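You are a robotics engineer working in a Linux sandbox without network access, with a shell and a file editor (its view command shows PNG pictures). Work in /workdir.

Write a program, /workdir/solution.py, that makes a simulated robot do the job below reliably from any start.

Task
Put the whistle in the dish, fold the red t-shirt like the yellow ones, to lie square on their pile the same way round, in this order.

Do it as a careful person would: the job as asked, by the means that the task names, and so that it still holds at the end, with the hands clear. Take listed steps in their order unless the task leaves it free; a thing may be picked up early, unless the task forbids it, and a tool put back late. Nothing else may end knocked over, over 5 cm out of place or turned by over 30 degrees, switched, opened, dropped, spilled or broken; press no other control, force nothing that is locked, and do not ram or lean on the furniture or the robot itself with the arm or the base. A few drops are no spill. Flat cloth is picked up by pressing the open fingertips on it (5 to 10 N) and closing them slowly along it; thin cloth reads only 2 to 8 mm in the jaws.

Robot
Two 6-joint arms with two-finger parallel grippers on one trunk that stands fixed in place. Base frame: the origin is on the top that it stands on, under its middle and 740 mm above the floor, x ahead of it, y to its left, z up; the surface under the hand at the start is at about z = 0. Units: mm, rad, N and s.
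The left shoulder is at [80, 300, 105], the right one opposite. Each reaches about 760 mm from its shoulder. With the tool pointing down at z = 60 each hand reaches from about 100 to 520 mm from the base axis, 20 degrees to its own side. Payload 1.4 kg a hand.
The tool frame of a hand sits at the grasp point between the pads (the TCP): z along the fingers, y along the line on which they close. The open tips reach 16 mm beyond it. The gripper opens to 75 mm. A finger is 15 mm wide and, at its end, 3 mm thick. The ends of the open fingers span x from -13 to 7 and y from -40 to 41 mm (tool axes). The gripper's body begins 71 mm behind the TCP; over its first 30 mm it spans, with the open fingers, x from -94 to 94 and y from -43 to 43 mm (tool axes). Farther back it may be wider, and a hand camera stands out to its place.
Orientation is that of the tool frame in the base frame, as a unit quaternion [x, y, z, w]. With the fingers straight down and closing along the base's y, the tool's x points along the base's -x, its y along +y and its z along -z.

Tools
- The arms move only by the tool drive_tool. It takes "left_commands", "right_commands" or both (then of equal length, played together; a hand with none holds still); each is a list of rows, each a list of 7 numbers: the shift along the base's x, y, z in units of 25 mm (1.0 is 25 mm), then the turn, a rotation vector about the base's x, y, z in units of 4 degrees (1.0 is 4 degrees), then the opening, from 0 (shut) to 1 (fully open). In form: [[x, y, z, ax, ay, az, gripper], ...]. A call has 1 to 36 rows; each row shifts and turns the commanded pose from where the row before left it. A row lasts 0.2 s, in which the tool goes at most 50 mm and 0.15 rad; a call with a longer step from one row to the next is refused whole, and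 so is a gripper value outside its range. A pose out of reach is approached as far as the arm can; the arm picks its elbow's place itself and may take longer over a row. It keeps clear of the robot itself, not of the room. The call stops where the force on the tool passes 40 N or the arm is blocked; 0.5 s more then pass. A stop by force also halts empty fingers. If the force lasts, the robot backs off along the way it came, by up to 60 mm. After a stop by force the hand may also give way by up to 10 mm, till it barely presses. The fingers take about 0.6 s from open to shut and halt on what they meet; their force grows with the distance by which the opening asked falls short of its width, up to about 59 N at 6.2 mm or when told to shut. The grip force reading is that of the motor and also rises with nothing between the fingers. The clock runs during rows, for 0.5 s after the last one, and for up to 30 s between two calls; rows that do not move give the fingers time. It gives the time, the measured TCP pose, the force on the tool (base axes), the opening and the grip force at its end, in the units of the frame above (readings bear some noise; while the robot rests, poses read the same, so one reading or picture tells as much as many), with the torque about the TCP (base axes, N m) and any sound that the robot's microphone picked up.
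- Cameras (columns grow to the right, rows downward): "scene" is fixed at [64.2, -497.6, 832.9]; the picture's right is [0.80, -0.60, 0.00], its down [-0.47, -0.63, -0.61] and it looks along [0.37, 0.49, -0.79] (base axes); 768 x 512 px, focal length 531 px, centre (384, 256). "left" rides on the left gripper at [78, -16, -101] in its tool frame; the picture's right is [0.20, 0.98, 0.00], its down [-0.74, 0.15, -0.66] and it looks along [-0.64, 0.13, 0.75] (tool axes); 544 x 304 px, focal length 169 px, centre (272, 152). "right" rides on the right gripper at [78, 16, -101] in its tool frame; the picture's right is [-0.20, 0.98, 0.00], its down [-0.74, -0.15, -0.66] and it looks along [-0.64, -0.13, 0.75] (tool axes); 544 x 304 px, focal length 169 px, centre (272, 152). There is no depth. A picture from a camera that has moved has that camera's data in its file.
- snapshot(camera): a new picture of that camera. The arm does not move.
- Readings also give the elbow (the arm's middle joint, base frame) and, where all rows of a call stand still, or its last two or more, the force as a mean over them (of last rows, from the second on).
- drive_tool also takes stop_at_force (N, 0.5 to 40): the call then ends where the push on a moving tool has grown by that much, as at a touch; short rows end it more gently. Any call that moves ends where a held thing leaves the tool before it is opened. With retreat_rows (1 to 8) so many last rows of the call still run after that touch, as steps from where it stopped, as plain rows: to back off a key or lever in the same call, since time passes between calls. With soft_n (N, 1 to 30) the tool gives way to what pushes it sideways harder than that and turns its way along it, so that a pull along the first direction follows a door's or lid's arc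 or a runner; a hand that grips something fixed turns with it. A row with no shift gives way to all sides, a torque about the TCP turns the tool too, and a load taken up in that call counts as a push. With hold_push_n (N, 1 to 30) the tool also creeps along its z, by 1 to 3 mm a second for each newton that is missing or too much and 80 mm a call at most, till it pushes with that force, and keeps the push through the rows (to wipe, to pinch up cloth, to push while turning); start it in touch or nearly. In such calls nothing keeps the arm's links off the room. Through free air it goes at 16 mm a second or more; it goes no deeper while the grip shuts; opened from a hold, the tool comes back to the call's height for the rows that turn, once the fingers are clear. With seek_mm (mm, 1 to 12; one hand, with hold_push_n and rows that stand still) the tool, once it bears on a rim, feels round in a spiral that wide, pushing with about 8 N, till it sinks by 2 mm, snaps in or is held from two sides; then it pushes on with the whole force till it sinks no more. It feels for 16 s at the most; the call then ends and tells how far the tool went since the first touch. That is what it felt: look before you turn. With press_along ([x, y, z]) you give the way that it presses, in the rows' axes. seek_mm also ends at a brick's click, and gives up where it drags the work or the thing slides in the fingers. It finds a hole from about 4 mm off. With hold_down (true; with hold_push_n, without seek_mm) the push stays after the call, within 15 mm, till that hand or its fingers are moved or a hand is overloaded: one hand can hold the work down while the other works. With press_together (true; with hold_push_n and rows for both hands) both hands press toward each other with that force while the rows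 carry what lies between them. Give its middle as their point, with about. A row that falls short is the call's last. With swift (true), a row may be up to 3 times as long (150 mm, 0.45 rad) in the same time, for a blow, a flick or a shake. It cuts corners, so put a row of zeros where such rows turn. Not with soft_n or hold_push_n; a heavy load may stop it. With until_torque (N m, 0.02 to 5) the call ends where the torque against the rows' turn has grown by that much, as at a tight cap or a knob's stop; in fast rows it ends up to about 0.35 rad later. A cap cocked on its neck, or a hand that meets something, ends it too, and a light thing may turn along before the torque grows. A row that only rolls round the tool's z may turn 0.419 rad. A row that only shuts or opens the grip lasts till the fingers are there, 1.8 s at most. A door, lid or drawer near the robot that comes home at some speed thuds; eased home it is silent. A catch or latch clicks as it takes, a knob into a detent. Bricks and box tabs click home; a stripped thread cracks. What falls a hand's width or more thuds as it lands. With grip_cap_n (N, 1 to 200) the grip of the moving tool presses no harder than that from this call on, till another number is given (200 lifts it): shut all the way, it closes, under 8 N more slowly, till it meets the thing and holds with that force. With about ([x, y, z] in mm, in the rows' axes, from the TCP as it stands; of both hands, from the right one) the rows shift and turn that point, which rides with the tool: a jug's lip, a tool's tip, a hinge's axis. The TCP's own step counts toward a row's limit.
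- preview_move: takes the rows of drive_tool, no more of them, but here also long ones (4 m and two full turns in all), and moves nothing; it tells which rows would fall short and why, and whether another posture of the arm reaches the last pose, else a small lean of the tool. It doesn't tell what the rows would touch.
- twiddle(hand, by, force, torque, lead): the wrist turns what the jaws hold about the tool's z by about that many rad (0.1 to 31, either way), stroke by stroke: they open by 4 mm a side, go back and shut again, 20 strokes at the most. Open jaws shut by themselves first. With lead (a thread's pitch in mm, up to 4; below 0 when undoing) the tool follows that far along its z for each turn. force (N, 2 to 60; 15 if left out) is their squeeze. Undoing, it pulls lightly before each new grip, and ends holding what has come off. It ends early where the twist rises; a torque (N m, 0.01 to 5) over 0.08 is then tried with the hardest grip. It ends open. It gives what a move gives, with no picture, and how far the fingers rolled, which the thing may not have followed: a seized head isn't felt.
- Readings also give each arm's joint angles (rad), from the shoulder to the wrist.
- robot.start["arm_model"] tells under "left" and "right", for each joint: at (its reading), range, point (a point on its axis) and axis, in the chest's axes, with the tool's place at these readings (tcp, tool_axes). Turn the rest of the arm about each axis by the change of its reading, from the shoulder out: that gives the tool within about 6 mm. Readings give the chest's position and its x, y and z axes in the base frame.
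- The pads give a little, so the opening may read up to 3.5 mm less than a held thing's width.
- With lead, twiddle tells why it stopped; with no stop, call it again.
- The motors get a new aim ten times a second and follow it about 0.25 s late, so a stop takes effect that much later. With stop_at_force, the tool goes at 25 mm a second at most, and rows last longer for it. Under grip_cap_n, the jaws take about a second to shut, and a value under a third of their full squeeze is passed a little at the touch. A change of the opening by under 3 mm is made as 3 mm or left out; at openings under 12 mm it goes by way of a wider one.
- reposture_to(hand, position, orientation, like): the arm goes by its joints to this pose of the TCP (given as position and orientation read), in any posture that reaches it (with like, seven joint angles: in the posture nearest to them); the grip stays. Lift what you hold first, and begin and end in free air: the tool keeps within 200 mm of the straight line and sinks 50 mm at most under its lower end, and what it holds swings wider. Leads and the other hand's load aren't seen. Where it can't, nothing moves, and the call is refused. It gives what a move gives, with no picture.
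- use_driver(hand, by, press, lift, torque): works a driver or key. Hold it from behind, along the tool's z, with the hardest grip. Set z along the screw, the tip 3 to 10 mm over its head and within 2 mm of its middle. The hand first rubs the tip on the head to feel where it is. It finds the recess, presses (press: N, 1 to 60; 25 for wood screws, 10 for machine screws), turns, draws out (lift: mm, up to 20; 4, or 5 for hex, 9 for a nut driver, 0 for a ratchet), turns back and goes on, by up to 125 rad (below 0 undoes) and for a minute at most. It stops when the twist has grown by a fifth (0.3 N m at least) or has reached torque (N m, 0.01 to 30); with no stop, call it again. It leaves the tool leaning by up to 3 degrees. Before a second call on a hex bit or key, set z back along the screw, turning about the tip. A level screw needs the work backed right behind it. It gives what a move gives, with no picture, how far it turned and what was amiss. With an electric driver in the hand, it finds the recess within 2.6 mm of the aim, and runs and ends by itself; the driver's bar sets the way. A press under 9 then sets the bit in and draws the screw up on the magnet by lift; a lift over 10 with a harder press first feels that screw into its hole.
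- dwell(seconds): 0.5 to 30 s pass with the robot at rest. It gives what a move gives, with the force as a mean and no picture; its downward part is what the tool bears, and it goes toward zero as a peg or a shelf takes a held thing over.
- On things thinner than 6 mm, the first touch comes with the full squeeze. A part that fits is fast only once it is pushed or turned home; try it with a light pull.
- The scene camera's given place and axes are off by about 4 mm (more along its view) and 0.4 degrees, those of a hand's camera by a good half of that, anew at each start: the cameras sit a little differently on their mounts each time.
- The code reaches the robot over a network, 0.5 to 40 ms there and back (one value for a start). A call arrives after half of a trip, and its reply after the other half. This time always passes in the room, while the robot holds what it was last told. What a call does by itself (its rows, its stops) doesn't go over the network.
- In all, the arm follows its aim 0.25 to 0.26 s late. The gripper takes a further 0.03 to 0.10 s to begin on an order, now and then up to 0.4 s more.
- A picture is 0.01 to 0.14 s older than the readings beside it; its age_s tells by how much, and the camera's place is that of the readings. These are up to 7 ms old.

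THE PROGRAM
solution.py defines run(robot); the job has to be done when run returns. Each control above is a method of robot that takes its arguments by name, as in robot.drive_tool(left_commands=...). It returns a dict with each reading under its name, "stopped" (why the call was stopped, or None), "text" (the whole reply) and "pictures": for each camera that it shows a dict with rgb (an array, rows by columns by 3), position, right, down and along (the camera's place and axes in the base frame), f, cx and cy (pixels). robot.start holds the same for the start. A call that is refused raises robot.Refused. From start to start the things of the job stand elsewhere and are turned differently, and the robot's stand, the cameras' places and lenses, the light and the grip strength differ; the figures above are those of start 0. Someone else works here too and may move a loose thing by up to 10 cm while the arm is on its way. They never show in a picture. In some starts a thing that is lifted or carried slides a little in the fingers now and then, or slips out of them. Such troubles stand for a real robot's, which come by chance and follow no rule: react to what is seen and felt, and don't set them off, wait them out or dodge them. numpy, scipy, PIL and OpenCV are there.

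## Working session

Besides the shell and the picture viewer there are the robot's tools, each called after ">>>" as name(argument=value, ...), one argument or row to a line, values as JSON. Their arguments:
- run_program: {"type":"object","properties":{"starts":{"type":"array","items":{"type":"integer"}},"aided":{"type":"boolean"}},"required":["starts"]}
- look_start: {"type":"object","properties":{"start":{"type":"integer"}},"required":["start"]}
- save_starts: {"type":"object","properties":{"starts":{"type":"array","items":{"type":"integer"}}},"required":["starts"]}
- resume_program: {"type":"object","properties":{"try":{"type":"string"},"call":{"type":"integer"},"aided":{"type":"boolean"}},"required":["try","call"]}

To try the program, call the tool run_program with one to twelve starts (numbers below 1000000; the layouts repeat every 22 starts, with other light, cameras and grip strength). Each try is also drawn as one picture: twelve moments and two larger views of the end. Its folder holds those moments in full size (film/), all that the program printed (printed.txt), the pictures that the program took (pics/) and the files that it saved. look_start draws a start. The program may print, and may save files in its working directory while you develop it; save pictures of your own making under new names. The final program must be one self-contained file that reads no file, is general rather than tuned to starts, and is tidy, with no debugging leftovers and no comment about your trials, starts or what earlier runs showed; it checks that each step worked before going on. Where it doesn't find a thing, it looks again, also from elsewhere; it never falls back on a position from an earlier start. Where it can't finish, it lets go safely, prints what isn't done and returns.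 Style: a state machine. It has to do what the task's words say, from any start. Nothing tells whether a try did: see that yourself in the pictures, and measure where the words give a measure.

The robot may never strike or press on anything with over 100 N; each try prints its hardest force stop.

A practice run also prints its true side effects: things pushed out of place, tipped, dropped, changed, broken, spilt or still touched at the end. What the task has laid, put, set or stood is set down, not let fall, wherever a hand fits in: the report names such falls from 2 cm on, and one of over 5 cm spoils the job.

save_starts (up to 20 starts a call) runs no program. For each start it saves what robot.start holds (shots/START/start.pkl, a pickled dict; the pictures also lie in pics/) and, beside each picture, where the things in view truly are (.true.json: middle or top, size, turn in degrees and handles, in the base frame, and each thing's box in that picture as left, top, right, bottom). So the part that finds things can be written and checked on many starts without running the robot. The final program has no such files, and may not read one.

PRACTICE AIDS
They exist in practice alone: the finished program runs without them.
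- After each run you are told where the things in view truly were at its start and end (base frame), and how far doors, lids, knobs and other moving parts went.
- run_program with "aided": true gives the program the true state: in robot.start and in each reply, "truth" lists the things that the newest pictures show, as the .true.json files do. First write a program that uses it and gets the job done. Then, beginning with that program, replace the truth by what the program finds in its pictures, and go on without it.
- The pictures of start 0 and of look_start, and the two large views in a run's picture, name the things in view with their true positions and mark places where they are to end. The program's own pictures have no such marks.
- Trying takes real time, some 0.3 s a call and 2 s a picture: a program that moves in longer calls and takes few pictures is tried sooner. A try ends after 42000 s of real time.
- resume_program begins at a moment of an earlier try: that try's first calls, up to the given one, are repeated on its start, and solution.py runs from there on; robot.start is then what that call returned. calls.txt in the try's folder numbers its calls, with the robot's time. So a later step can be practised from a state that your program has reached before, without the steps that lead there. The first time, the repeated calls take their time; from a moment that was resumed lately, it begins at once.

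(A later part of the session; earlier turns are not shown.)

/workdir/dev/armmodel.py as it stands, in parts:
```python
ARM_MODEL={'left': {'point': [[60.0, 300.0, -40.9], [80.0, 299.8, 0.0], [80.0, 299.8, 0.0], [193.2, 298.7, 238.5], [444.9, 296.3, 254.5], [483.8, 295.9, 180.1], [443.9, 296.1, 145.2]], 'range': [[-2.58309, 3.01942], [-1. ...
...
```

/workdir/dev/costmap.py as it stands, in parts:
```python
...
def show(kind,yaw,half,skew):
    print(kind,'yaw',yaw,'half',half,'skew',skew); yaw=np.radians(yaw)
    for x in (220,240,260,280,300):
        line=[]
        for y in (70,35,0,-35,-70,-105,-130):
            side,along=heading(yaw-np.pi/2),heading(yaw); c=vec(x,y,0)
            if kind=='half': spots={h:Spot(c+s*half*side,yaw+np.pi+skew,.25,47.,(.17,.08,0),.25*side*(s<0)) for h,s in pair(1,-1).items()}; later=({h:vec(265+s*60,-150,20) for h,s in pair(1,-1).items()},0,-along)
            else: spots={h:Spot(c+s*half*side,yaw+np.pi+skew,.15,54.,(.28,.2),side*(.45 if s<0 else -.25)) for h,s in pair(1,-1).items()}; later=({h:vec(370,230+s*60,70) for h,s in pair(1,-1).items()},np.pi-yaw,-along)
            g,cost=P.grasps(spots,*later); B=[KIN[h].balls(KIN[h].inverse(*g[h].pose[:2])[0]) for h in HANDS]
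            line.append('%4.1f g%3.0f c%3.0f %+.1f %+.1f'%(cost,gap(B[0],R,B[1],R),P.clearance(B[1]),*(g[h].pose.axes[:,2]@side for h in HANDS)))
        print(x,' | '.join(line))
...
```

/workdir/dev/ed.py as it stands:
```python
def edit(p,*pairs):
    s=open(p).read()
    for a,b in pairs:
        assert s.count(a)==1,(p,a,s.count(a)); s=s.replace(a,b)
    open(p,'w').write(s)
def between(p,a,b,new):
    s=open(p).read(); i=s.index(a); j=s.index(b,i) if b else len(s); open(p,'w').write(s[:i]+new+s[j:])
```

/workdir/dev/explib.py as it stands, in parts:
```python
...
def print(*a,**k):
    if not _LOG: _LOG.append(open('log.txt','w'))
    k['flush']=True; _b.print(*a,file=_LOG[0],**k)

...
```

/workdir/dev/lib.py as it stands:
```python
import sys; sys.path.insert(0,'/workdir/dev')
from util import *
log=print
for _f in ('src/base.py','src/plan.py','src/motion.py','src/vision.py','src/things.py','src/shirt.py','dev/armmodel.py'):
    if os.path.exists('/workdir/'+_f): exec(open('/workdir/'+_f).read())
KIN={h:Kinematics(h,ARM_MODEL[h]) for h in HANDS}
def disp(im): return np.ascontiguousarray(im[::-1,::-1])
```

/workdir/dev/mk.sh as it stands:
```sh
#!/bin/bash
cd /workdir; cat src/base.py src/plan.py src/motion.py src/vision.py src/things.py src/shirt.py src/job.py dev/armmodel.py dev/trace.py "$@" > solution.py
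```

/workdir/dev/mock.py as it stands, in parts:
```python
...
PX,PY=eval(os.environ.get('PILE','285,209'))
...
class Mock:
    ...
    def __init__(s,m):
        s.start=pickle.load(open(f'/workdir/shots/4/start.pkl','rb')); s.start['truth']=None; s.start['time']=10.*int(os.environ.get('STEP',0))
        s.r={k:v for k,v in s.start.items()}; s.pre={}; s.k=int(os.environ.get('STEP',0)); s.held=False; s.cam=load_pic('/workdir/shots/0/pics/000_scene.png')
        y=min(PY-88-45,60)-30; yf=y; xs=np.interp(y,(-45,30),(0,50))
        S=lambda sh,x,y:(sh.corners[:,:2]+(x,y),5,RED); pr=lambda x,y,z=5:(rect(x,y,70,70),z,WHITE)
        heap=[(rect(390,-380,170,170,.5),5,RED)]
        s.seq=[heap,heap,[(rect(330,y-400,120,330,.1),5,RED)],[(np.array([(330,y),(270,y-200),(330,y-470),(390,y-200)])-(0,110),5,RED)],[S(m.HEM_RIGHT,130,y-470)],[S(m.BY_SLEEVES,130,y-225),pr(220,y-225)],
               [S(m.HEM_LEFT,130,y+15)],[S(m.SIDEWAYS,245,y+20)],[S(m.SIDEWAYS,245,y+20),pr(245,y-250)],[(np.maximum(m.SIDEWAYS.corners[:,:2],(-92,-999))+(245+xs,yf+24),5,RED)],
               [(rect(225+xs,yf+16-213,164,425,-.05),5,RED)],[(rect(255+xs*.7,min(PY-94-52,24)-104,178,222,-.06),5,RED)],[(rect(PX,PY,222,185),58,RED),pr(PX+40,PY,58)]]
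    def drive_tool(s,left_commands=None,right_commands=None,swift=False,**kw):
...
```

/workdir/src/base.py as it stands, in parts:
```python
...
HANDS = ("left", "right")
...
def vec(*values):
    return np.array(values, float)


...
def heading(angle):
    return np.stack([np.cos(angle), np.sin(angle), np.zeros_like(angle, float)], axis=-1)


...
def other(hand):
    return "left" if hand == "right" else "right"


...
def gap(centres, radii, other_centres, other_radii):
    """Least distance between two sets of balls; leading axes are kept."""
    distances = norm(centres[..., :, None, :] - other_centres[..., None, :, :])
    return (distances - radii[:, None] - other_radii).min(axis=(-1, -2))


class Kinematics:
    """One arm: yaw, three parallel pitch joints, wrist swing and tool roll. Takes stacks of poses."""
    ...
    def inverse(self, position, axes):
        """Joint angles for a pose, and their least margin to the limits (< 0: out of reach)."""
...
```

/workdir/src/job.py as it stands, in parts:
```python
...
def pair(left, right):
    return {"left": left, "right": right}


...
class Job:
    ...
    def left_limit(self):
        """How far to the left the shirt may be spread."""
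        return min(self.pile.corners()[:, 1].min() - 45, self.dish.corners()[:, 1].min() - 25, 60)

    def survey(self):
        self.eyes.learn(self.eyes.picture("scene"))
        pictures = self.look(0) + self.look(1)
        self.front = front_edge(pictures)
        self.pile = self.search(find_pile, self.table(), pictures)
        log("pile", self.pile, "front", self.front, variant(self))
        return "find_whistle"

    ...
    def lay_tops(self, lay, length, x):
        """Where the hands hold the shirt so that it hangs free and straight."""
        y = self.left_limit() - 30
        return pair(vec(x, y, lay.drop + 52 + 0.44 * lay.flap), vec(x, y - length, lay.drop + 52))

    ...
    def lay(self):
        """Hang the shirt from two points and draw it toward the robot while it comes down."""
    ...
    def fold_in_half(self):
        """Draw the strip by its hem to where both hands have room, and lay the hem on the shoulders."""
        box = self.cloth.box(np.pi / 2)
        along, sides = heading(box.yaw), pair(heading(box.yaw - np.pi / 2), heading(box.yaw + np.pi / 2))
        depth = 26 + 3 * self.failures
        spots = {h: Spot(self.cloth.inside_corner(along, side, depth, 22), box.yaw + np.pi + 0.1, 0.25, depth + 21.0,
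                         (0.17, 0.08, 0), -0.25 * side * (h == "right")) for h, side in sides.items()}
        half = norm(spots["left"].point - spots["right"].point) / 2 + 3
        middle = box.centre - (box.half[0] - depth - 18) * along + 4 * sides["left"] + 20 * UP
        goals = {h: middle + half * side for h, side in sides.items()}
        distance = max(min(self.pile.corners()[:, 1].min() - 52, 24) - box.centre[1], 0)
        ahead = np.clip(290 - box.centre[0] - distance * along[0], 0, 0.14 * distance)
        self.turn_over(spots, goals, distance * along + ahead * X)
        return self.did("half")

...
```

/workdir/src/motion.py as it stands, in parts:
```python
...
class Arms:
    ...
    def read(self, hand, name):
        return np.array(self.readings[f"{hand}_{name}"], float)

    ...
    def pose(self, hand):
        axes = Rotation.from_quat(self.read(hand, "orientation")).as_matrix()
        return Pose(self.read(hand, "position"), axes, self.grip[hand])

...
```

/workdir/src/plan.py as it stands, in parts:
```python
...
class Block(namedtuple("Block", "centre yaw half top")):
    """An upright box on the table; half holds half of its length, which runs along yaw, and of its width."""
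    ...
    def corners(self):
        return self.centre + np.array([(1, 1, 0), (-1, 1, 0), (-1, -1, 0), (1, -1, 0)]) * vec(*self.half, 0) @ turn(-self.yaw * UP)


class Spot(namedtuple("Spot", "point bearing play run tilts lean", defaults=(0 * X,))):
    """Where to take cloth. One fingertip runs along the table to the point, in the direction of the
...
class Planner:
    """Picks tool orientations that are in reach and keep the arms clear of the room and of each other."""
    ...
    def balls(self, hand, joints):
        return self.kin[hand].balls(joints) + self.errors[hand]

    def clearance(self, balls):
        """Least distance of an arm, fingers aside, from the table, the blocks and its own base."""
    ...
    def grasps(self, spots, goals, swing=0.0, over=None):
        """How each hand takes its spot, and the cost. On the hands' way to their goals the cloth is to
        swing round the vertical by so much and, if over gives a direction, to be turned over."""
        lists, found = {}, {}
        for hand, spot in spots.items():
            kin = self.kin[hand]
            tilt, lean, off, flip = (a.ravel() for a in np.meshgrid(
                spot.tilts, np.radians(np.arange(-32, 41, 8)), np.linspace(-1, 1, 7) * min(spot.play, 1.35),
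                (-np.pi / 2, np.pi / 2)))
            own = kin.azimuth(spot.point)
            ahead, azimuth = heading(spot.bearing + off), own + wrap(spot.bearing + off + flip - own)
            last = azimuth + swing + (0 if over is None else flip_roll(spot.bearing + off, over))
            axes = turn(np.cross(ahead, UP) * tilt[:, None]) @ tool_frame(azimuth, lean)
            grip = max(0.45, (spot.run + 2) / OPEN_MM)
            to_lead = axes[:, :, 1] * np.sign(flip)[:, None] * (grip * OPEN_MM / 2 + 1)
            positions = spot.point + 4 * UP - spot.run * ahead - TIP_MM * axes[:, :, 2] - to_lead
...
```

```bash
cd /workdir && sed -i 's/np.radians(np.arange(-32, 41, 8))/np.radians(np.arange(-32, 45, 4))/' src/plan.py && time M=50 python3 dev/costmap.py half,87,58,.1 stack,86,60,.17; cat dev/rlean.py; python3 dev/rlean.py 057 stack;  python3 dev/rlean.py 059 stack
```

```text
half yaw 87.0 half 58.0 skew 0.1
220  1.5 g 33 c 17 -0.5 +0.6 |  1.6 g 29 c 25 -0.4 +0.6 |  3.6 g  7 c 16 -0.2 -0.0 |  3.6 g  8 c 15 -0.2 -0.0 |  3.6 g  8 c 15 -0.2 -0.0 |  1.2 g 49 c 13 -0.4 +0.7 |  1.1 g 45 c 21 -0.4 +0.6
240  1.2 g 35 c 24 -0.4 +0.6 |  1.7 g 26 c 25 -0.3 +0.6 |  2.9 g 18 c 11 -0.2 +0.1 |  2.8 g 21 c 11 -0.1 +0.1 |  2.8 g 21 c 11 -0.1 +0.1 |  1.3 g 47 c 22 -0.4 +0.7 |  1.7 g 33 c 22 -0.3 +0.7
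260  1.7 g 29 c 34 -0.4 +0.6 |  2.0 g 22 c 35 -0.3 +0.6 |  2.5 g 21 c 31 -0.4 +0.4 |  2.5 g 21 c 22 -0.4 +0.4 |  2.5 g 21 c 22 -0.4 +0.4 |  1.7 g 39 c 21 -0.3 +0.6 |  2.7 g 15 c 24 -0.1 +0.7
280  1.9 g 25 c 44 -0.4 +0.5 |  1.7 g 30 c 35 -0.4 +0.6 |  1.6 g 32 c 20 -0.4 +0.6 |  1.6 g 34 c 19 -0.3 +0.6 |  1.6 g 34 c 19 -0.3 +0.6 |  2.2 g 24 c 16 -0.2 +0.7 |  3.4 g  5 c 65 -0.0 +0.2
300  1.9 g 28 c 34 -0.4 +0.6 |  1.7 g 27 c 25 -0.3 +0.7 |  1.2 g 42 c 25 -0.3 +0.7 |  1.7 g 33 c 25 -0.3 +0.7 |  2.2 g 24 c 25 -0.2 +0.7 |  3.2 g  7 c 25 -0.1 +0.7 |  3.8 g  6 c 25 +0.3 +0.7
stack yaw 86.0 half 60.0 skew 0.17
220  1.9 g  8 c 17 -0.3 +0.6 |  2.1 g 23 c 17 -0.3 +0.6 |  3.9 g 12 c 16 -0.4 -0.1 |  3.5 g 11 c 16 -0.4 -0.0 |  3.5 g 13 c 12 -0.4 -0.0 |  0.6 g 56 c 12 -0.4 +0.6 |  0.5 g 49 c 16 -0.4 +0.6
240  1.7 g 11 c 15 -0.2 +0.7 |  2.3 g 14 c 43 -0.4 +0.3 |  2.7 g 13 c 24 -0.4 +0.1 |  2.6 g 17 c 16 -0.4 +0.1 |  2.6 g 17 c 16 -0.4 +0.1 |  0.5 g 56 c 16 -0.4 +0.7 |  0.5 g 46 c 21 -0.3 +0.7
260  1.9 g 10 c 24 -0.2 +0.7 |  2.2 g 14 c 43 -0.3 +0.5 |  2.3 g 22 c 16 -0.4 +0.3 |  2.2 g 23 c 15 -0.4 +0.3 |  2.3 g 19 c 17 -0.4 +0.3 |  0.6 g 52 c 19 -0.3 +0.7 |  1.0 g 42 c 16 -0.2 +0.7
280  1.7 g 12 c 26 -0.2 +0.7 |  1.6 g 23 c 26 -0.2 +0.7 |  1.1 g 37 c 12 -0.4 +0.6 |  0.9 g 42 c 18 -0.4 +0.6 |  0.9 g 42 c 18 -0.4 +0.6 |  1.0 g 44 c 15 -0.2 +0.7 |  2.1 g 25 c 16 -0.1 +0.7
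300  1.8 g 20 c 16 -0.2 +0.7 |  0.9 g 35 c 24 -0.3 +0.7 |  0.6 g 40 c 24 -0.3 +0.7 |  0.5 g 46 c 26 -0.3 +0.7 |  0.9 g 44 c 16 -0.3 +0.7 |  2.1 g 25 c 16 -0.1 +0.7 |  2.7 g 22 c 16 -0.2 +0.7
exec(open('/workdir/dev/lib.py').read())
import re,json
for d in [d for r in sys.argv[1].split(',') for d in sorted(glob.glob(f'/workdir/runs/{r}_start*'))]:
    for part in open(d+'/log.txt').read().split('STATE '+sys.argv[2])[1:]:
        body=part.split('STATE')[0]; m=re.search(r'snap (\d+) right *\n  aim right (.*)\n(.*)\n(.*)\n',body)
        if not m: continue
        s=json.load(open(f'{d}/state_{int(m[1]):03d}.json')); R=Rotation.from_quat(s['right_orientation']).as_matrix()
        print(d[-3:],m[1],'z',R[:,2].round(2),'y',R[:,1].round(2),'cam z %.0f'%((R@vec(84,18,-123))[2]),m[2],re.findall(r'\| r (\[.*?\] F\[.*?\] w[\d.]+)',m[4]),re.findall(r'would meet the (\w+)',m[3]+m[4]))
230 92 z [ 0.69  0.13 -0.71] y [-0.55  0.73 -0.4 ] cam z 32 [0,0,10] [-0,1,-2] miss [5,1,0] 0.30 ['[203, -43, 29] F[-1, 1, 6] w6.6'] ['robot']
230 178 z [ 0.59  0.15 -0.79] y [-0.59  0.75 -0.29] cam z 48 [2,1,7] [-1,0,-2] miss [-1,2,0] 1 ['[172, -50, 27] F[-2, 2, 6] w6.2'] []
231 91 z [ 0.47 -0.22 -0.86] y [ 0.15  0.97 -0.16] cam z 62 [0,-0,-1] [1,-1,-1] miss [9,-11,0] 0.30 ['[196, 4, 38] F[0, 4, 3] w5.0'] ['other', 'other']
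231 100 z [ 0.26 -0.2  -0.94] y [ 0.    0.98 -0.21] cam z 91 [-1,-5,-0] [1,-1,-1] miss [0,-2,0] 1 [] ['other']
231 109 z [ 0.3  -0.08 -0.95] y [ 0.    1.   -0.08] cam z 90 [-1,0,-1] [1,-1,-1] miss [0,-5,0] 1 ['[192, -13, 37] F[1, 2, 2] w3.6'] ['other', 'other']
231 175 z [ 0.29 -0.03 -0.96] y [-0.12  0.99 -0.07] cam z 92 [-1,0,-2] [1,-1,-1] miss [0,-2,0] 1 ['[204, 1, 26] F[0, 2, 7] w8.1'] []
232 75 z [ 0.55  0.08 -0.83] y [-0.67  0.63 -0.39] cam z 61 [-1,4,6] [-4,2,3] miss [4,-9,0] 1 ['[221, 10, 31] F[-1, 2, 6] w4.6'] []
232 161 z [ 0.32  0.11 -0.94] y [-0.19  0.98  0.05] cam z 88 [-0,-1,8] [-4,2,3] miss [2,-10,0] 1 ['[205, 3, 31] F[-2, 3, 9] w7.6'] []
233 107 z [ 0.53 -0.14 -0.83] y [ 0.03  0.99 -0.15] cam z 55 [-1,0,2] [0,-1,1] miss [-0,-12,0] 0.30 ['[198, -10, 27] F[0, 5, 8] w7.0'] []
234 133 z [ 0.59 -0.18 -0.78] y [ 0.15  0.98 -0.12] cam z 43 [-6,1,2] [0,-0,-1] miss [-1,-5,0] 1 ['[191, -7, 28] F[0, 3, 7] w6.0'] []
235 81 z [ 0.39 -0.12 -0.91] y [ 0.03  0.99 -0.12] cam z 77 [0,-0,-2] [2,-0,-4] miss [5,-8,0] 0.30 ['[209, 9, 26] F[1, 3, 5] w6.3'] ['other']
235 161 z [ 0.69 -0.18 -0.7 ] y [ 0.13  0.98 -0.12] cam z 25 [-0,-1,-1] [1,-1,-4] miss [14,-11,0] 0.30 ['[223, -3, 25] F[-1, 2, 9] w7.3'] []
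236 103 z [ 0.64 -0.06 -0.76] y [-0.08  0.99 -0.15] cam z 39 [0,-1,-1] [-1,-0,3] miss [11,-12,0] 0.30 ['[239, 11, 27] F[-1, 3, 6] w5.8'] []
237 88 z [ 0.6  -0.15 -0.79] y [ 0.12  0.99 -0.09] cam z 45 [1,-1,3] [1,-2,1] miss [5,-23,0] 0.30 ['[220, -11, 26] F[0, 2, 7] w7.9'] []
238 105 z [ 0.7  -0.04 -0.71] y [0.3  0.92 0.25] cam z 37 [1,1,1] [-1,-1,-1] miss [0,-5,0] 1 ['[206, 20, 24] F[0, 2, 6] w7.2'] []
238 194 z [ 0.58 -0.05 -0.81] y [0.29 0.95 0.14] cam z 55 [-3,2,6] [-0,-1,-1] miss [0,-2,0] 1 ['[207, 25, 26] F[-1, 2, 9] w6.6'] []
239 90 z [ 0.22 -0.07 -0.97] y [-0.28  0.95 -0.13] cam z 101 [1,1,5] [0,-2,0] miss [2,-7,0] 1 ['[188, -9, 35] F[0, 1, 0] w1.9'] ['other', 'other']
239 99 z [ 0.3   0.03 -0.95] y [-0.14  0.99 -0.02] cam z 91 [-1,-1,5] [0,-1,0] miss [1,-5,0] 1 ['[196, -13, 26] F[-1, 1, 8] w7.2'] []
240 86 z [ 0.09 -0.12 -0.99] y [-0.29  0.95 -0.14] cam z 115 [-1,-2,6] [-1,-1,-3] miss [4,-14,0] 1 ['[175, -2, 30] F[0, 2, 5] w6.7'] ['other']
240 95 z [ 0.23 -0.05 -0.97] y [-0.31  0.94 -0.12] cam z 100 [-1,1,7] [-1,-1,-3] miss [4,-12,0] 1 ['[181, -12, 29] F[0, 2, 7] w7.3'] ['other']
241 97 z [ 0.57 -0.2  -0.8 ] y [ 0.15  0.98 -0.13] cam z 47 [0,-0,4] [0,-1,2] miss [0,2,0] 0.30 ['[207, -4, 25] F[-1, 3, 8] w8.8'] []
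242 123 z [ 0.65  0.14 -0.74] y [-0.16  0.99  0.05] cam z 36 [0,0,2] [-0,-0,3] miss [-2,12,0] 0.30 ['[150, -84, 25] F[0, 2, 6] w7.0'] ['robot']
243 99 z [ 0.66 -0.   -0.75] y [-0.32  0.91 -0.28] cam z 38 [-1,2,5] [-8,-2,1] miss [-4,12,0] 0.30 ['[171, -80, 30] F[-2, 1, 7] w7.2'] []
244 142 z [ 0.65  0.15 -0.74] y [-0.18  0.98  0.04] cam z 36 [-2,1,5] [-5,-1,-1] miss [0,0,0] 1 ['[147, -82, 26] F[-2, 1, 5] w7.8'] []
245 80 z [ 0.43  0.17 -0.89] y [-0.31  0.95  0.04] cam z 71 [0,-0,-2] [-1,-3,1] miss [32,-11,0] 0.30 ['[178, -86, 22] F[-1, 1, 7] w4.5'] []
246 87 z [ 0.83 -0.02 -0.56] y [-0.15  0.96 -0.25] cam z -1 [-0,-0,-0] [-2,-2,1] miss [-7,-4,0] 0.30 ['[201, -102, 15] F[-1, 1, 3] w0.0'] []
246 96 z [ 0.84 -0.24 -0.48] y [-0.21  0.69 -0.7 ] cam z 2 [2,-11,-4] [-0,-5,3] miss [0,0,0] 1 ['[225, -133, 20] F[0, 2, 6] w7.0'] []
246 172 z [ 0.37 -0.22 -0.9 ] y [-0.46  0.8  -0.39] cam z 88 [-2,1,-1] [-1,-4,2] miss [1,-7,0] 1 ['[189, -106, 24] F[0, 3, 8] w7.5'] []
247 94 z [ 0.75 -0.05 -0.67] y [-0.16  0.96 -0.24] cam z 18 [-2,-7,1] [2,1,-1] miss [2,-10,0] 1 ['[190, -104, 16] F[-2, 3, 5] w0.0'] []
247 103 z [ 0.76 -0.02 -0.65] y [-0.06  0.99 -0.11] cam z 15 [-3,2,1] [2,2,-0] miss [0,0,0] 1 ['[202, -100, 16] F[-2, 3, 4] w0.0'] []
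247 112 z [ 0.82 -0.31 -0.48] y [-0.11  0.73 -0.67] cam z -1 [-1,0,1] [2,2,-0] miss [24,-6,0] 0.30 ['[246, -112, 24] F[0, 3, 5] w7.6'] []
248 148 z [ 0.76  0.13 -0.64] y [-0.19  0.98 -0.03] cam z 13 [-0,-4,-0] [0,-0,4] miss [2,-7,0] 1 ['[194, -111, 22] F[-1, 2, 5] w6.8'] []
250 89 z [ 0.48  0.04 -0.88] y [-0.29  0.95 -0.11] cam z 67 [-2,-5,-5] [-2,-2,2] miss [4,-14,0] 1 ['[133, -112, 19] F[-2, 2, 5] w3.4'] []
250 98 z [ 0.65  0.1  -0.76] y [-0.1   0.99  0.05] cam z 39 [-0,-0,-5] [-2,-2,2] miss [-5,-1,0] 0.30 ['[150, -111, 19] F[-2, 2, 7] w6.9'] []
250 202 z [ 0.55  0.05 -0.84] y [-0.23  0.97 -0.09] cam z 56 [-0,-1,-5] [-2,-2,2] miss [7,4,0] 0.30 ['[154, -85, 19] F[0, 2, 7] w4.4'] []
251 72 z [ 0.73 -0.01 -0.68] y [-0.19  0.96 -0.22] cam z 21 [-0,2,5] [1,3,-0] miss [12,18,0] 0.30 ['[213, -99, 29] F[-1, 1, 4] w7.2'] []
252 99 z [ 0.74 -0.03 -0.67] y [-0.15  0.96 -0.22] cam z 19 [0,0,-1] [1,1,-1] miss [12,2,0] 0.30 ['[199, -110, 27] F[-1, 1, 7] w7.8'] []
253 107 z [ 0.66  0.16 -0.73] y [-0.19  0.98  0.05] cam z 34 [0,-0,-3] [0,-1,-1] miss [16,-4,0] 0.30 ['[197, -98, 23] F[-1, 2, 5] w6.6'] []
real	0m45.345s
user	0m33.912s
sys	0m11.627s
```

```bash
cd /workdir && sed -i 's/np.radians(np.arange(-32, 45, 4))/np.radians(np.linspace(-30, 45, 11))/' src/plan.py && sed -i 's/for y in (70,35,0,-35,-70,-105,-130)/for y in (35,0,-35,-55,-75,-90,-105)/' dev/costmap.py && M=50 python3 dev/costmap.py half,87,58,.1 half,87,58,.2 stack,86,60,.17 stack,86,60,.27
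```

```text
half yaw 87.0 half 58.0 skew 0.1
220  1.6 g 33 c 22 -0.4 +0.6 |  3.3 g 19 c 15 -0.3 -0.1 |  3.3 g 19 c 15 -0.3 -0.1 |  3.3 g 22 c 15 -0.4 -0.1 |  1.8 g 58 c 11 -0.4 +0.6 |  1.4 g 59 c 16 -0.4 +0.6 |  1.4 g 56 c 21 -0.4 +0.6
240  1.6 g 37 c 30 -0.5 +0.6 |  2.7 g 25 c 19 -0.3 +0.1 |  2.7 g 25 c 19 -0.3 +0.1 |  2.7 g 25 c 19 -0.3 +0.1 |  1.9 g 55 c 11 -0.4 +0.6 |  1.5 g 57 c 18 -0.4 +0.6 |  1.4 g 56 c 21 -0.4 +0.6
260  1.8 g 40 c 36 -0.4 +0.5 |  2.2 g 29 c 32 -0.4 +0.4 |  2.2 g 29 c 24 -0.4 +0.4 |  2.2 g 26 c 26 -0.4 +0.4 |  2.2 g 39 c 12 -0.3 +0.6 |  1.8 g 40 c 19 -0.3 +0.6 |  1.8 g 38 c 22 -0.3 +0.6
280  1.5 g 43 c 29 -0.4 +0.5 |  1.7 g 36 c 25 -0.3 +0.6 |  1.7 g 36 c 22 -0.3 +0.6 |  1.7 g 37 c 21 -0.3 +0.6 |  1.7 g 37 c 21 -0.3 +0.6 |  2.5 g 18 c 13 -0.2 +0.6 |  2.5 g 31 c 12 -0.2 +0.7
300  1.6 g 39 c 30 -0.3 +0.6 |  1.6 g 35 c 31 -0.3 +0.6 |  1.6 g 35 c 31 -0.3 +0.6 |  2.5 g 32 c 12 -0.2 +0.7 |  2.5 g 31 c 12 -0.2 +0.7 |  3.2 g 13 c 31 +0.2 +0.6 |  3.4 g  5 c 68 -0.1 +0.2
half yaw 87.0 half 58.0 skew 0.2
220  2.1 g 25 c 18 -0.3 +0.6 |  3.1 g 24 c 12 -0.3 -0.0 |  2.9 g 27 c 15 -0.4 -0.1 |  2.2 g 60 c  5 -0.5 +0.5 |  1.4 g 61 c 11 -0.4 +0.6 |  1.3 g 59 c 17 -0.4 +0.6 |  1.2 g 57 c 22 -0.4 +0.6
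240  2.3 g 21 c 42 -0.4 +0.4 |  2.2 g 32 c 16 -0.3 +0.1 |  2.2 g 32 c 16 -0.3 +0.1 |  2.2 g 32 c 16 -0.3 +0.1 |  1.4 g 59 c 18 -0.4 +0.6 |  1.3 g 57 c 21 -0.4 +0.6 |  1.3 g 56 c 23 -0.4 +0.6
260  1.8 g 33 c 38 -0.4 +0.5 |  2.2 g 32 c 23 -0.2 +0.2 |  2.2 g 32 c 23 -0.2 +0.2 |  2.1 g 55 c  8 -0.4 +0.5 |  1.4 g 59 c 19 -0.4 +0.6 |  1.4 g 55 c 21 -0.4 +0.6 |  1.3 g 52 c 12 -0.4 +0.6
280  1.5 g 40 c 36 -0.4 +0.5 |  1.4 g 48 c 14 -0.4 +0.5 |  1.4 g 39 c 17 -0.4 +0.5 |  1.4 g 39 c 17 -0.4 +0.5 |  1.4 g 54 c 11 -0.4 +0.6 |  1.6 g 36 c 14 -0.3 +0.6 |  1.6 g 36 c 23 -0.3 +0.6
300  1.4 g 44 c 28 -0.4 +0.6 |  1.2 g 50 c 30 -0.4 +0.6 |  1.5 g 36 c 30 -0.3 +0.6 |  1.6 g 36 c 30 -0.3 +0.6 |  1.6 g 36 c 30 -0.3 +0.6 |  2.4 g 33 c 12 -0.2 +0.7 |  2.8 g 15 c 68 -0.0 +0.2
stack yaw 86.0 half 60.0 skew 0.17
220  2.1 g 24 c 14 -0.3 +0.6 |  3.8 g 13 c 15 -0.4 -0.1 |  3.5 g 13 c 14 -0.4 -0.1 |  3.5 g 16 c 17 -0.4 -0.1 |  3.2 g 65 c-10 -0.5 +0.6 |  1.5 g 65 c  4 -0.5 +0.6 |  0.7 g 62 c 12 -0.4 +0.6
240  2.3 g 29 c 13 -0.3 +0.7 |  2.8 g 12 c 29 -0.4 +0.1 |  2.7 g 16 c 20 -0.4 +0.1 |  2.7 g 16 c 20 -0.4 +0.1 |  2.6 g 25 c 15 -0.4 +0.1 |  1.5 g 61 c  5 -0.4 +0.6 |  0.7 g 62 c 16 -0.4 +0.6
260  2.1 g 13 c 42 -0.3 +0.5 |  2.2 g 23 c 18 -0.4 +0.3 |  2.1 g 25 c 16 -0.4 +0.3 |  2.1 g 25 c 16 -0.4 +0.3 |  2.1 g 22 c 16 -0.4 +0.3 |  1.4 g 60 c 10 -0.3 +0.7 |  1.1 g 43 c 17 -0.3 +0.6
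280  1.7 g 33 c 13 -0.3 +0.7 |  1.0 g 35 c 14 -0.4 +0.5 |  0.9 g 42 c 16 -0.4 +0.5 |  0.9 g 43 c 13 -0.4 +0.5 |  1.4 g 35 c 17 -0.3 +0.6 |  1.1 g 43 c 12 -0.3 +0.6 |  1.7 g 37 c 14 -0.2 +0.7
300  1.2 g 29 c 26 -0.3 +0.6 |  0.9 g 38 c 14 -0.3 +0.7 |  1.0 g 52 c 14 -0.3 +0.7 |  1.0 g 52 c 14 -0.3 +0.7 |  1.0 g 50 c 14 -0.3 +0.7 |  1.8 g 34 c 14 -0.2 +0.7 |  1.9 g 32 c 14 -0.2 +0.7
stack yaw 86.0 half 60.0 skew 0.27
220  3.1 g 36 c 12 -0.4 +0.6 |  3.4 g 18 c 12 -0.4 -0.1 |  3.2 g 19 c 14 -0.4 -0.1 |  3.1 g 20 c 14 -0.4 -0.1 |  2.0 g 63 c -1 -0.4 +0.6 |  0.8 g 63 c 11 -0.4 +0.6 |  0.5 g 53 c 14 -0.4 +0.6
240  2.6 g 15 c 38 -0.4 +0.2 |  2.5 g 21 c 13 -0.4 +0.1 |  2.4 g 23 c 12 -0.4 +0.1 |  2.4 g 22 c 15 -0.4 +0.1 |  1.4 g 63 c  5 -0.4 +0.6 |  0.6 g 66 c 13 -0.4 +0.6 |  0.4 g 62 c 16 -0.4 +0.6
260  2.3 g 20 c 26 -0.4 +0.3 |  2.1 g 24 c 12 -0.4 +0.3 |  2.0 g 26 c 14 -0.4 +0.3 |  2.0 g 26 c 14 -0.4 +0.3 |  1.4 g 58 c 10 -0.3 +0.7 |  0.6 g 63 c 17 -0.4 +0.6 |  0.6 g 58 c 17 -0.4 +0.6
280  1.2 g 32 c 11 -0.4 +0.5 |  0.8 g 39 c 12 -0.4 +0.5 |  0.8 g 42 c 11 -0.4 +0.5 |  0.8 g 43 c 13 -0.4 +0.5 |  0.8 g 46 c 11 -0.4 +0.5 |  0.7 g 56 c 12 -0.4 +0.6 |  1.0 g 52 c 14 -0.3 +0.7
300  0.8 g 36 c 25 -0.4 +0.6 |  0.6 g 42 c 24 -0.4 +0.6 |  0.6 g 54 c 25 -0.4 +0.6 |  0.6 g 54 c 25 -0.4 +0.6 |  0.9 g 40 c 25 -0.3 +0.6 |  1.1 g 50 c 14 -0.2 +0.7 |  1.7 g 36 c 14 -0.2 +0.7
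```

```bash
cd /workdir && sed -i 's/box.yaw + np.pi + 0.1, 0.25, depth/box.yaw + np.pi + 0.14, 0.3, depth/' src/job.py && dev/mk.sh; for p in 292,282 285,185 281,125 255,109; do echo $p; PILE=$p PYTHONDONTWRITEBYTECODE=1 STATES=36 python3 dev/mock.py; grep "TROUBLE\|^turn\|^stack\|higher\|ON PILE" /tmp/mock/log.txt | cut -c1-200; done; tail -22 /tmp/mock/log.txt | cut -c1-150
```

```text
292,282
Not done: the red t-shirt does not lie neatly folded on the pile.
turn [[421,32,0],[511,-244,0]] {left:[303,29,15] right:[231,-253,15]} [0,0,0] 0.56 0
turn [[344,17,0],[223,22,0]] {left:[334,-339,20] right:[207,-333,20]} [15.38,191,0] 1.22 0.19
  higher [right] [1,1]
stack 0.88 0.12
ON PILE <292,282 -0d 221x186> <292,281 0d 222x185> 2.08 {edges:0.17 size:0.31 outline:0.12 turn:0.02 squareness:-0.04 creases:0.00 print:0.07 collar:2.08}
285,185
Not done: the red t-shirt does not lie neatly folded on the pile.
turn [[416,22,0],[506,-252,0]] {left:[298,18.62,15] right:[226,-261,15]} [0,0,0] 0.56 0
  higher [right] [1,1]
turn [[339,9,0],[218,14,0]] {left:[329,-347,20] right:[201,-341,20]} [20,198,0] 2.57 0.50
  higher [right] [1,0.30]
stack 3.07 0
ON PILE <285,185 -0d 221x186> <285,184 0d 222x185> 2.08 {edges:0.17 size:0.33 outline:-0.03 turn:0.00 squareness:-0.10 creases:0.00 print:0.07 collar:2.08}
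281,125
MOCK step 10 call 182: arms 1 (row 6/6) pile 22 self 173
MOCK step 10 call 183: arms 1 (row 0/12) pile 22 self 181
MOCK step 10 call 184: arms 2 (row 0/9) pile 27 self 156
MOCK step 11 call 202: arms -2 (row 6/7) pile 18 self 151
MOCK step 11 call 203: arms -3 (row 11/12) pile 18 self 176
MOCK step 11 call 204: arms -3 (row 0/9) pile 23 self 137
Not done: the red t-shirt does not lie neatly folded on the pile.
  higher [left] [1,1]
turn [[376,-38,0],[466,-312,0]] {left:[258,-41,15] right:[186,-321,15]} [0,0,0] 0.35 0
  higher [right] [1,0.30]
turn [[300,-51,0],[180,-46,-0]] {left:[287,-408,20] right:[162,-401,20]} [39,204,0] 3.94 4.06
TROUBLE the arms have no room @turn_over>lift
stack 4.50 5.26
TROUBLE the arms have no room @lift
255,109
MOCK step 11 call 211: arms 2 (row 5/7) pile 17 self 136
MOCK step 11 call 212: arms 1 (row 11/12) pile 17 self 168
MOCK step 11 call 213: arms 1 (row 1/9) pile 15 self 135
Not done: the red t-shirt does not lie neatly folded on the pile.
  higher [left] [1,1]
turn [[371,-52,0],[461,-327,0]] {left:[253,-56,15] right:[181,-336,15]} [0,0,0] 0.27 0.01
  higher [right] [1,0.30]
turn [[294,-68,0],[175,-61,-0]] {left:[284,-423,20] right:[159,-417,20]} [39,205,0] 3.42 0.31
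stack 4.74 5.23
TROUBLE the arms have no room @lift
ON PILE <255,108 -0d 221x184> <255,109 0d 222x185> 2.08 {edges:0.17 size:0.29 outline:0.11 turn:0.05 squareness:-0.03 creases:0.00 print:0.06 collar:2.08}
      l [269,172,140] z[0.10,0,-1] y[-1,0.20,-0.10] r [266,48,138] z[-0.60,0.60,-0.60] y[-0.60,0.20,0.80]
      l [303,174,107] z[0.10,-0,-1] y[-1,0.20,-0.10] r [301,50,107] z[-0.50,0.60,-0.60] y[-0.60,0.20,0.70]
      l [338,176,73] z[0.20,-0,-1] y[-1,0.20,-0.20] r [335,52,73] z[-0.50,0.60,-0.70] y[-0.70,0.30,0.70]
TROUBLE the arms have no room @lift
[213] w29 t257.5 | l [322, -54, 97] F[0, 0, -1] w33.75 g0 | r [190, -48, 96] F[0, 0, 0] w33.75 g0  
[214] w30 t259.2 | l [404, -18, 224] F[0, 0, -1] w33.75 g0 | r [187, -110, 123] F[0, 0, 0] w33.75 g0  
STATE inspect
[215] w30 t260.5 | l [388, 201, 466] F[0, 0, -1] w22.5 g0  
[216] w30 t264.0 | r [254, -554, 369] F[0, 0, 0] w22.5 g0  
[217] snap 89 scene 
[218] snap 90 left 
[219] snap 91 right 
LOOK 12 call 219 [half] hem left 0.22 area 42244 print 5062 hidden 0.00 trust [1,1,1]
STATE check_pile
[220] w31 t264.9 | l [423, 231, 348] F[0, 0, -1] w22.5 g0 | r [254, -554, 369] F[0, 0, 0] w22.5 g0  
[221] snap 92 left 
[222] w31 t266.2 | l [235, 10, 370] F[0, 0, -1] w22.5 g0 | r [254, -554, 369] F[0, 0, 0] w22.5 g0  
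[223] snap 93 left 
[224] snap 94 scene 
ON PILE <255,108 -0d 221x184> <255,109 0d 222x185> 2.08 {edges:0.17 size:0.29 outline:0.11 turn:0.05 squareness:-0.03 creases:0.00 print:0.06 collar:2
LOOK 13 call 224 [stack] hem left 0.22 area 41325 print 5125 hidden 0.00 trust [1,1,0.05]
[225] w31 t267.3 | l [388, 201, 466] F[0, 0, -1] w22.5 g0 | r [254, -554, 369] F[0, 0, 0] w22.5 g0  
```

```bash
cd /workdir && cat > dev/costmap2.py <<'E'
exec(open('/workdir/dev/lib.py').read()); exec(open('/workdir/src/job.py').read())
P=Planner(ARM_MODEL); R=Kinematics.RADII
def show(kind,py,yaw,half,skew,play):
    print(kind,'pile',py,'yaw',yaw,'half',half,'skew',skew); yaw=np.radians(yaw); P.blocks=[Block(vec(275,py,0),0.,vec(123,105),55.)]
    ys=[y for y in (20,-8,-30,-53,-70,-85,-100,-115) if y<py-160][:6]; print(ys)
    for x in (225,245,265,285,305):
        line=[]
        for y in ys:
            side,along=heading(yaw-np.pi/2),heading(yaw); c=vec(x,y,0)
            if kind=='half': spots={h:Spot(c+s*half*side,yaw+np.pi+skew,play,47.,(.17,.08,0),.25*side*(s<0)) for h,s in pair(1,-1).items()}; later=({h:vec(265+s*60,-200,20) for h,s in pair(1,-1).items()},0,-along)
            else: spots={h:Spot(c+s*half*side,yaw+np.pi+skew,play,54.,(.28,.2),side*(.45 if s<0 else -.25)) for h,s in pair(1,-1).items()}; later=({h:vec(350,py+s*60,70) for h,s in pair(1,-1).items()},np.pi-yaw,-along)
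            g,cost=P.grasps(spots,*later); B=[KIN[h].balls(KIN[h].inverse(*g[h].pose[:2])[0]) for h in HANDS]
            line.append('%4.1f g%3.0f c%3.0f%3.0f %+.1f %+.1f'%(cost,gap(B[0],R,B[1],R),P.clearance(B[0]),P.clearance(B[1]),*(g[h].pose.axes[:,2]@side for h in HANDS)))
        print(x,' | '.join(line))
for a in sys.argv[1:]: k,*v=a.split(','); show(k,*map(float,v))
E
python3 dev/costmap2.py stack,120,86,60,.17,.15 half,120,87,58,.14,.3 stack,185,86,60,.17,.15 half,185,87,58,.14,.3 stack,220,86,60,.17,.15  half,220,87,58,.14,.3
```

```text
stack pile 120.0 yaw 86.0 half 60.0 skew 0.17
[-53, -70, -85, -100, -115]
225  5.2 g-15 c 12 12 +0.0 +0.0 |  4.5 g  5 c  9 12 -0.4 +0.0 |  2.0 g 65 c 13  0 -0.5 +0.6 |  0.8 g 63 c 18 15 -0.4 +0.6 |  0.6 g 61 c 18 11 -0.4 +0.6
245  4.2 g -3 c 12 12 +0.0 +0.2 |  3.8 g 12 c  7 13 -0.4 +0.2 |  2.1 g 63 c 15  5 -0.3 +0.7 |  0.8 g 62 c 18 11 -0.4 +0.6 |  0.7 g 56 c 18 11 -0.4 +0.6
265  4.0 g  3 c 12 12 +0.0 +0.2 |  3.3 g 14 c  4 12 -0.3 +0.4 |  2.0 g 58 c 11  6 -0.3 +0.7 |  1.1 g 43 c 19 13 -0.3 +0.6 |  1.1 g 52 c 28 14 -0.3 +0.7
285  3.5 g 28 c  5  8 -0.2 +0.6 |  2.0 g 44 c  5 10 -0.3 +0.6 |  1.2 g 36 c 11 14 -0.3 +0.6 |  1.7 g 35 c 29 13 -0.2 +0.7 |  1.8 g 34 c 37 14 -0.2 +0.7
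305  3.6 g 30 c  5  5 -0.2 +0.6 |  2.1 g 42 c 10 12 -0.2 +0.7 |  1.8 g 34 c 16 14 -0.2 +0.7 |  1.9 g 32 c 27 14 -0.2 +0.7 |  2.9 g 16 c 44 14 -0.1 +0.7
half pile 120.0 yaw 87.0 half 58.0 skew 0.14
[-53, -70, -85, -100, -115]
225  3.7 g 50 c 13  4 -0.3 +0.6 |  2.7 g 45 c  4  9 -0.4 +0.6 |  1.6 g 43 c 19 12 -0.4 +0.6 |  1.3 g 55 c 16 12 -0.4 +0.6 |  1.2 g 53 c 18 12 -0.4 +0.6
245  3.0 g 12 c 12 14 +0.0 +0.2 |  2.7 g 42 c 14 12 -0.3 +0.7 |  1.9 g 41 c 10 12 -0.3 +0.6 |  1.5 g 43 c 12 12 -0.3 +0.6 |  1.3 g 51 c 18 12 -0.4 +0.6
265  2.5 g 24 c 12 15 +0.0 +0.3 |  2.5 g 24 c 17 18 +0.0 +0.3 |  2.4 g 26 c 16 26 -0.1 +0.3 |  1.6 g 38 c 17 15 -0.3 +0.6 |  1.6 g 34 c 23 16 -0.3 +0.6
285  2.4 g 24 c 12 15 +0.0 +0.3 |  2.1 g 36 c  6 17 -0.3 +0.6 |  2.5 g 34 c  3 17 -0.3 +0.6 |  2.4 g 32 c 13 12 -0.2 +0.7 |  2.4 g 32 c 27 12 -0.2 +0.7
305  2.5 g 24 c 17 16 +0.0 +0.4 |  2.3 g 34 c  5 17 -0.3 +0.6 |  2.4 g 32 c 16 12 -0.2 +0.7 |  2.8 g 14 c 24 31 -0.0 +0.2 |  3.2 g 11 c 61 31 +0.3 +0.6
stack pile 185.0 yaw 86.0 half 60.0 skew 0.17
[20, -8, -30, -53, -70, -85]
225  5.4 g-10 c 12 12 +0.0 +0.0 |  4.2 g 10 c  4 17 -0.5 +0.0 |  3.3 g 12 c 18 17 -0.5 +0.0 |  3.3 g 12 c 18 16 -0.5 +0.0 |  3.2 g 13 c 18 16 -0.5 +0.0 |  1.9 g 65 c 18  0 -0.5 +0.6
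245  4.7 g -1 c 12 12 +0.0 +0.2 |  3.2 g  1 c 11 14 -0.4 +0.2 |  2.5 g 19 c 13 17 -0.4 +0.2 |  2.4 g 22 c 18 15 -0.4 +0.2 |  2.4 g 22 c 18 15 -0.4 +0.2 |  1.9 g 60 c 31  5 -0.3 +0.7
265  4.5 g -1 c 13 12 +0.2 +0.3 |  2.8 g 15 c 11 17 -0.3 +0.4 |  1.9 g 28 c 13 19 -0.4 +0.4 |  1.9 g 28 c 18 19 -0.4 +0.4 |  1.9 g 28 c 18 19 -0.4 +0.4 |  1.9 g 26 c 18 19 -0.4 +0.4
285  4.1 g 32 c  4  5 -0.3 +0.6 |  1.5 g 35 c  9 13 -0.3 +0.6 |  0.7 g 41 c 16 16 -0.4 +0.6 |  1.0 g 40 c 31 14 -0.3 +0.6 |  1.0 g 40 c 31 12 -0.3 +0.6 |  1.1 g 36 c 31 14 -0.3 +0.6
305  4.0 g 31 c  5  5 -0.2 +0.6 |  1.6 g 36 c  5 13 -0.3 +0.6 |  0.9 g 37 c 21 26 -0.3 +0.6 |  1.0 g 50 c 31 14 -0.3 +0.7 |  1.7 g 35 c 44 14 -0.2 +0.7 |  1.8 g 34 c 44 14 -0.2 +0.7
half pile 185.0 yaw 87.0 half 58.0 skew 0.14
[20, -8, -30, -53, -70, -85]
225  3.6 g 25 c  8  7 -0.3 +0.7 |  3.6 g 16 c  9 13 -0.5 +0.0 |  3.1 g 16 c 16 13 -0.2 +0.0 |  2.6 g 58 c 18  2 -0.5 +0.6 |  1.5 g 59 c 18 15 -0.5 +0.6 |  1.4 g 57 c 18 12 -0.4 +0.6
245  3.2 g  9 c 12 13 +0.0 +0.2 |  2.9 g 26 c 12  8 -0.1 +0.2 |  2.4 g 28 c 15 19 -0.3 +0.1 |  2.3 g 31 c 30 21 -0.3 +0.1 |  1.4 g 59 c 18 12 -0.4 +0.6 |  1.4 g 57 c 18 12 -0.4 +0.6
265  2.7 g 21 c 19 13 +0.1 +0.3 |  2.3 g 26 c 12 21 -0.1 +0.2 |  1.9 g 38 c 15 20 -0.4 +0.5 |  1.7 g 33 c 18 21 -0.4 +0.5 |  1.5 g 57 c 18 14 -0.4 +0.6 |  1.4 g 55 c 18 14 -0.4 +0.6
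285  2.6 g 25 c 19 12 +0.1 +0.5 |  1.6 g 37 c 11 17 -0.3 +0.6 |  1.2 g 51 c 14 17 -0.4 +0.6 |  1.2 g 51 c 18 17 -0.4 +0.6 |  1.5 g 36 c 31 17 -0.3 +0.6 |  1.6 g 34 c 31 17 -0.3 +0.6
305  2.4 g 24 c 15 13 +0.0 +0.3 |  1.5 g 43 c 11 22 -0.3 +0.6 |  1.6 g 34 c 25 31 -0.3 +0.6 |  1.6 g 34 c 31 31 -0.3 +0.6 |  1.6 g 34 c 31 31 -0.3 +0.6 |  2.4 g 32 c 44 12 -0.2 +0.7
stack pile 220.0 yaw 86.0 half 60.0 skew 0.17
[20, -8, -30, -53, -70, -85]
225  3.3 g  7 c 11 19 -0.5 +0.0 |  3.5 g 10 c 18 26 -0.5 +0.0 |  3.3 g 12 c 18 17 -0.5 +0.0 |  3.3 g 12 c 18 16 -0.5 +0.0 |  3.2 g 13 c 18 16 -0.5 +0.0 |  1.9 g 65 c 18  0 -0.5 +0.6
245  3.1 g 11 c 15 22 -0.4 +0.2 |  2.5 g 13 c 18 22 -0.4 +0.2 |  2.5 g 19 c 18 17 -0.4 +0.2 |  2.4 g 22 c 18 15 -0.4 +0.2 |  2.4 g 22 c 18 15 -0.4 +0.2 |  1.9 g 60 c 31  5 -0.3 +0.7
265  2.4 g 15 c 11 21 -0.3 +0.4 |  2.0 g 25 c 18 22 -0.4 +0.4 |  1.9 g 28 c 18 19 -0.4 +0.4 |  1.9 g 28 c 18 19 -0.4 +0.4 |  1.9 g 28 c 18 19 -0.4 +0.4 |  1.9 g 26 c 18 19 -0.4 +0.4
285  1.1 g 28 c 11 18 -0.3 +0.6 |  0.8 g 43 c 18 16 -0.4 +0.6 |  0.7 g 41 c 18 16 -0.4 +0.6 |  1.0 g 40 c 31 14 -0.3 +0.6 |  1.0 g 40 c 31 12 -0.3 +0.6 |  1.1 g 36 c 31 14 -0.3 +0.6
305  1.3 g 33 c 10 23 -0.3 +0.6 |  0.9 g 41 c 31 14 -0.3 +0.7 |  0.9 g 37 c 31 32 -0.3 +0.6 |  1.0 g 50 c 31 14 -0.3 +0.7 |  1.7 g 35 c 44 14 -0.2 +0.7 |  1.8 g 34 c 44 14 -0.2 +0.7
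half pile 220.0 yaw 87.0 half 58.0 skew 0.14
[20, -8, -30, -53, -70, -85]
225  2.2 g 24 c 14 18 -0.4 +0.6 |  3.1 g 16 c 28 13 -0.2 +0.0 |  3.0 g 25 c 18 20 -0.4 -0.1 |  2.6 g 58 c 18  2 -0.5 +0.6 |  1.5 g 59 c 18 15 -0.5 +0.6 |  1.4 g 57 c 18 12 -0.4 +0.6
245  2.3 g 37 c 14 12 -0.4 +0.7 |  2.3 g 31 c 20 21 -0.3 +0.1 |  2.3 g 31 c 31 21 -0.3 +0.1 |  2.3 g 31 c 31 21 -0.3 +0.1 |  1.4 g 59 c 18 12 -0.4 +0.6 |  1.4 g 57 c 18 12 -0.4 +0.6
265  1.7 g 36 c 13 27 -0.4 +0.6 |  1.9 g 38 c 18 26 -0.4 +0.5 |  1.7 g 33 c 18 22 -0.4 +0.5 |  1.7 g 33 c 18 21 -0.4 +0.5 |  1.5 g 57 c 18 14 -0.4 +0.6 |  1.4 g 55 c 18 14 -0.4 +0.6
285  1.5 g 38 c 15 14 -0.3 +0.6 |  1.2 g 51 c 18 17 -0.4 +0.6 |  1.2 g 51 c 18 17 -0.4 +0.6 |  1.2 g 51 c 18 17 -0.4 +0.6 |  1.5 g 36 c 31 17 -0.3 +0.6 |  1.6 g 34 c 31 17 -0.3 +0.6
305  1.5 g 45 c 17 31 -0.3 +0.6 |  1.4 g 43 c 31 31 -0.3 +0.6 |  1.6 g 34 c 31 31 -0.3 +0.6 |  1.6 g 34 c 31 31 -0.3 +0.6 |  1.6 g 34 c 31 31 -0.3 +0.6 |  2.4 g 32 c 44 12 -0.2 +0.7
```

```bash
cd /workdir && PYTHONPATH=dev python3 - <<'E'
from ed import *
J='src/job.py'
edit(J,("""    def survey(self):""","""    def fold_limit(self):
        \"\"\"How far to the left an edge may lie for both hands to take it, one behind the other.\"\"\"
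        rear, front = self.pile.corners()[2:, 1]
        return min(rear - 52, front - 82)

    def survey(self):"""),
("        y = self.left_limit() - 30\n","        y = min(self.left_limit() - 30, self.fold_limit() - 16 if lay.flap else np.inf)\n"),
("min(self.pile.corners()[:, 1].min() - 52, 24)","min(self.fold_limit(), 20)"))
edit('dev/mock.py',("yf=y; xs=np.interp(y,","yf=min(y,PY-94-98); xs=np.interp(yf,"),("min(PY-94-52,24)","min(PY-94-82,20)"))
E
dev/mk.sh; for p in 285,215 285,185 281,125 255,109; do echo $p; PILE=$p PYTHONDONTWRITEBYTECODE=1 STATES=34 python3 dev/mock.py; grep "TROUBLE\|^turn\|^stack\|higher\|ON PILE" /tmp/mock/log.txt | cut -c1-200; done; PILE=292,282 STEP=11 STATES=6 true
```

```text
285,215
Not done: the red t-shirt does not lie neatly folded on the pile.
turn [[416,25,0],[506,-252,0]] {left:[298,21,15] right:[226,-261,15]} [0,0,0] 0.56 0
  higher [right] [1,1]
  higher [right] [1,1]
turn [[339,9,0],[218,14,0]] {left:[329,-346,20] right:[202,-340,20]} [19.85,194,0] 1.67 0.35
stack 0.76 0.11
ON PILE <285,215 -0d 221x186> <285,214 0d 222x185> 2.08 {edges:0.17 size:0.33 outline:-0.03 turn:0.00 squareness:-0.10 creases:0.00 print:0.07 collar:2.08}
285,185
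Not done: the red t-shirt does not lie neatly folded on the pile.
turn [[396,-5,0],[486,-282,0]] {left:[278,-8.84,15] right:[206,-291,15]} [0,0,0] 0.46 0
  higher [right] [1,0.30]
turn [[319,-21,0],[200,-16,0]] {left:[309,-376,20] right:[183,-370,20]} [39,206,0] 2.33 0.65
  higher [right] [1,1]
stack 1.80 0
ON PILE <285,185 -0d 221x186> <285,184 0d 222x185> 2.08 {edges:0.17 size:0.33 outline:-0.03 turn:0.00 squareness:-0.10 creases:0.00 print:0.07 collar:2.08}
281,125
Not done: the red t-shirt does not lie neatly folded on the pile.
turn [[371,-65,0],[461,-342,0]] {left:[253,-69,15] right:[182,-351,15]} [0,0,0] 0.34 0.01
  higher [right] [1,0.30]
turn [[294,-81,0],[175,-74,-0]] {left:[283,-436,20] right:[158,-430,20]} [39,203,0] 2.43 0.26
stack 3.65 0
ON PILE <281,125 0d 224x186> <281,125 0d 220x182> 2.08 {edges:0.11 size:0.23 outline:-0.03 turn:0.00 squareness:-0.10 creases:0.00 print:0.08 collar:2.08}
255,109
Not done: the red t-shirt does not lie neatly folded on the pile.
turn [[371,-82,0],[461,-357,0]] {left:[253,-87,15] right:[183,-367,15]} [0,0,0] 0.52 0.03
  higher [right] [1,0.30]
turn [[294,-96,0],[175,-91,-0]] {left:[283,-452,20] right:[157,-446,20]} [39,204,0] 2.40 1.02
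  higher [right] [1,1]
stack 1.90 0.17
ON PILE <255,108 -0d 221x184> <255,109 0d 222x185> 2.08 {edges:0.17 size:0.29 outline:0.11 turn:0.05 squareness:-0.03 creases:0.00 print:0.06 collar:2.08}
```

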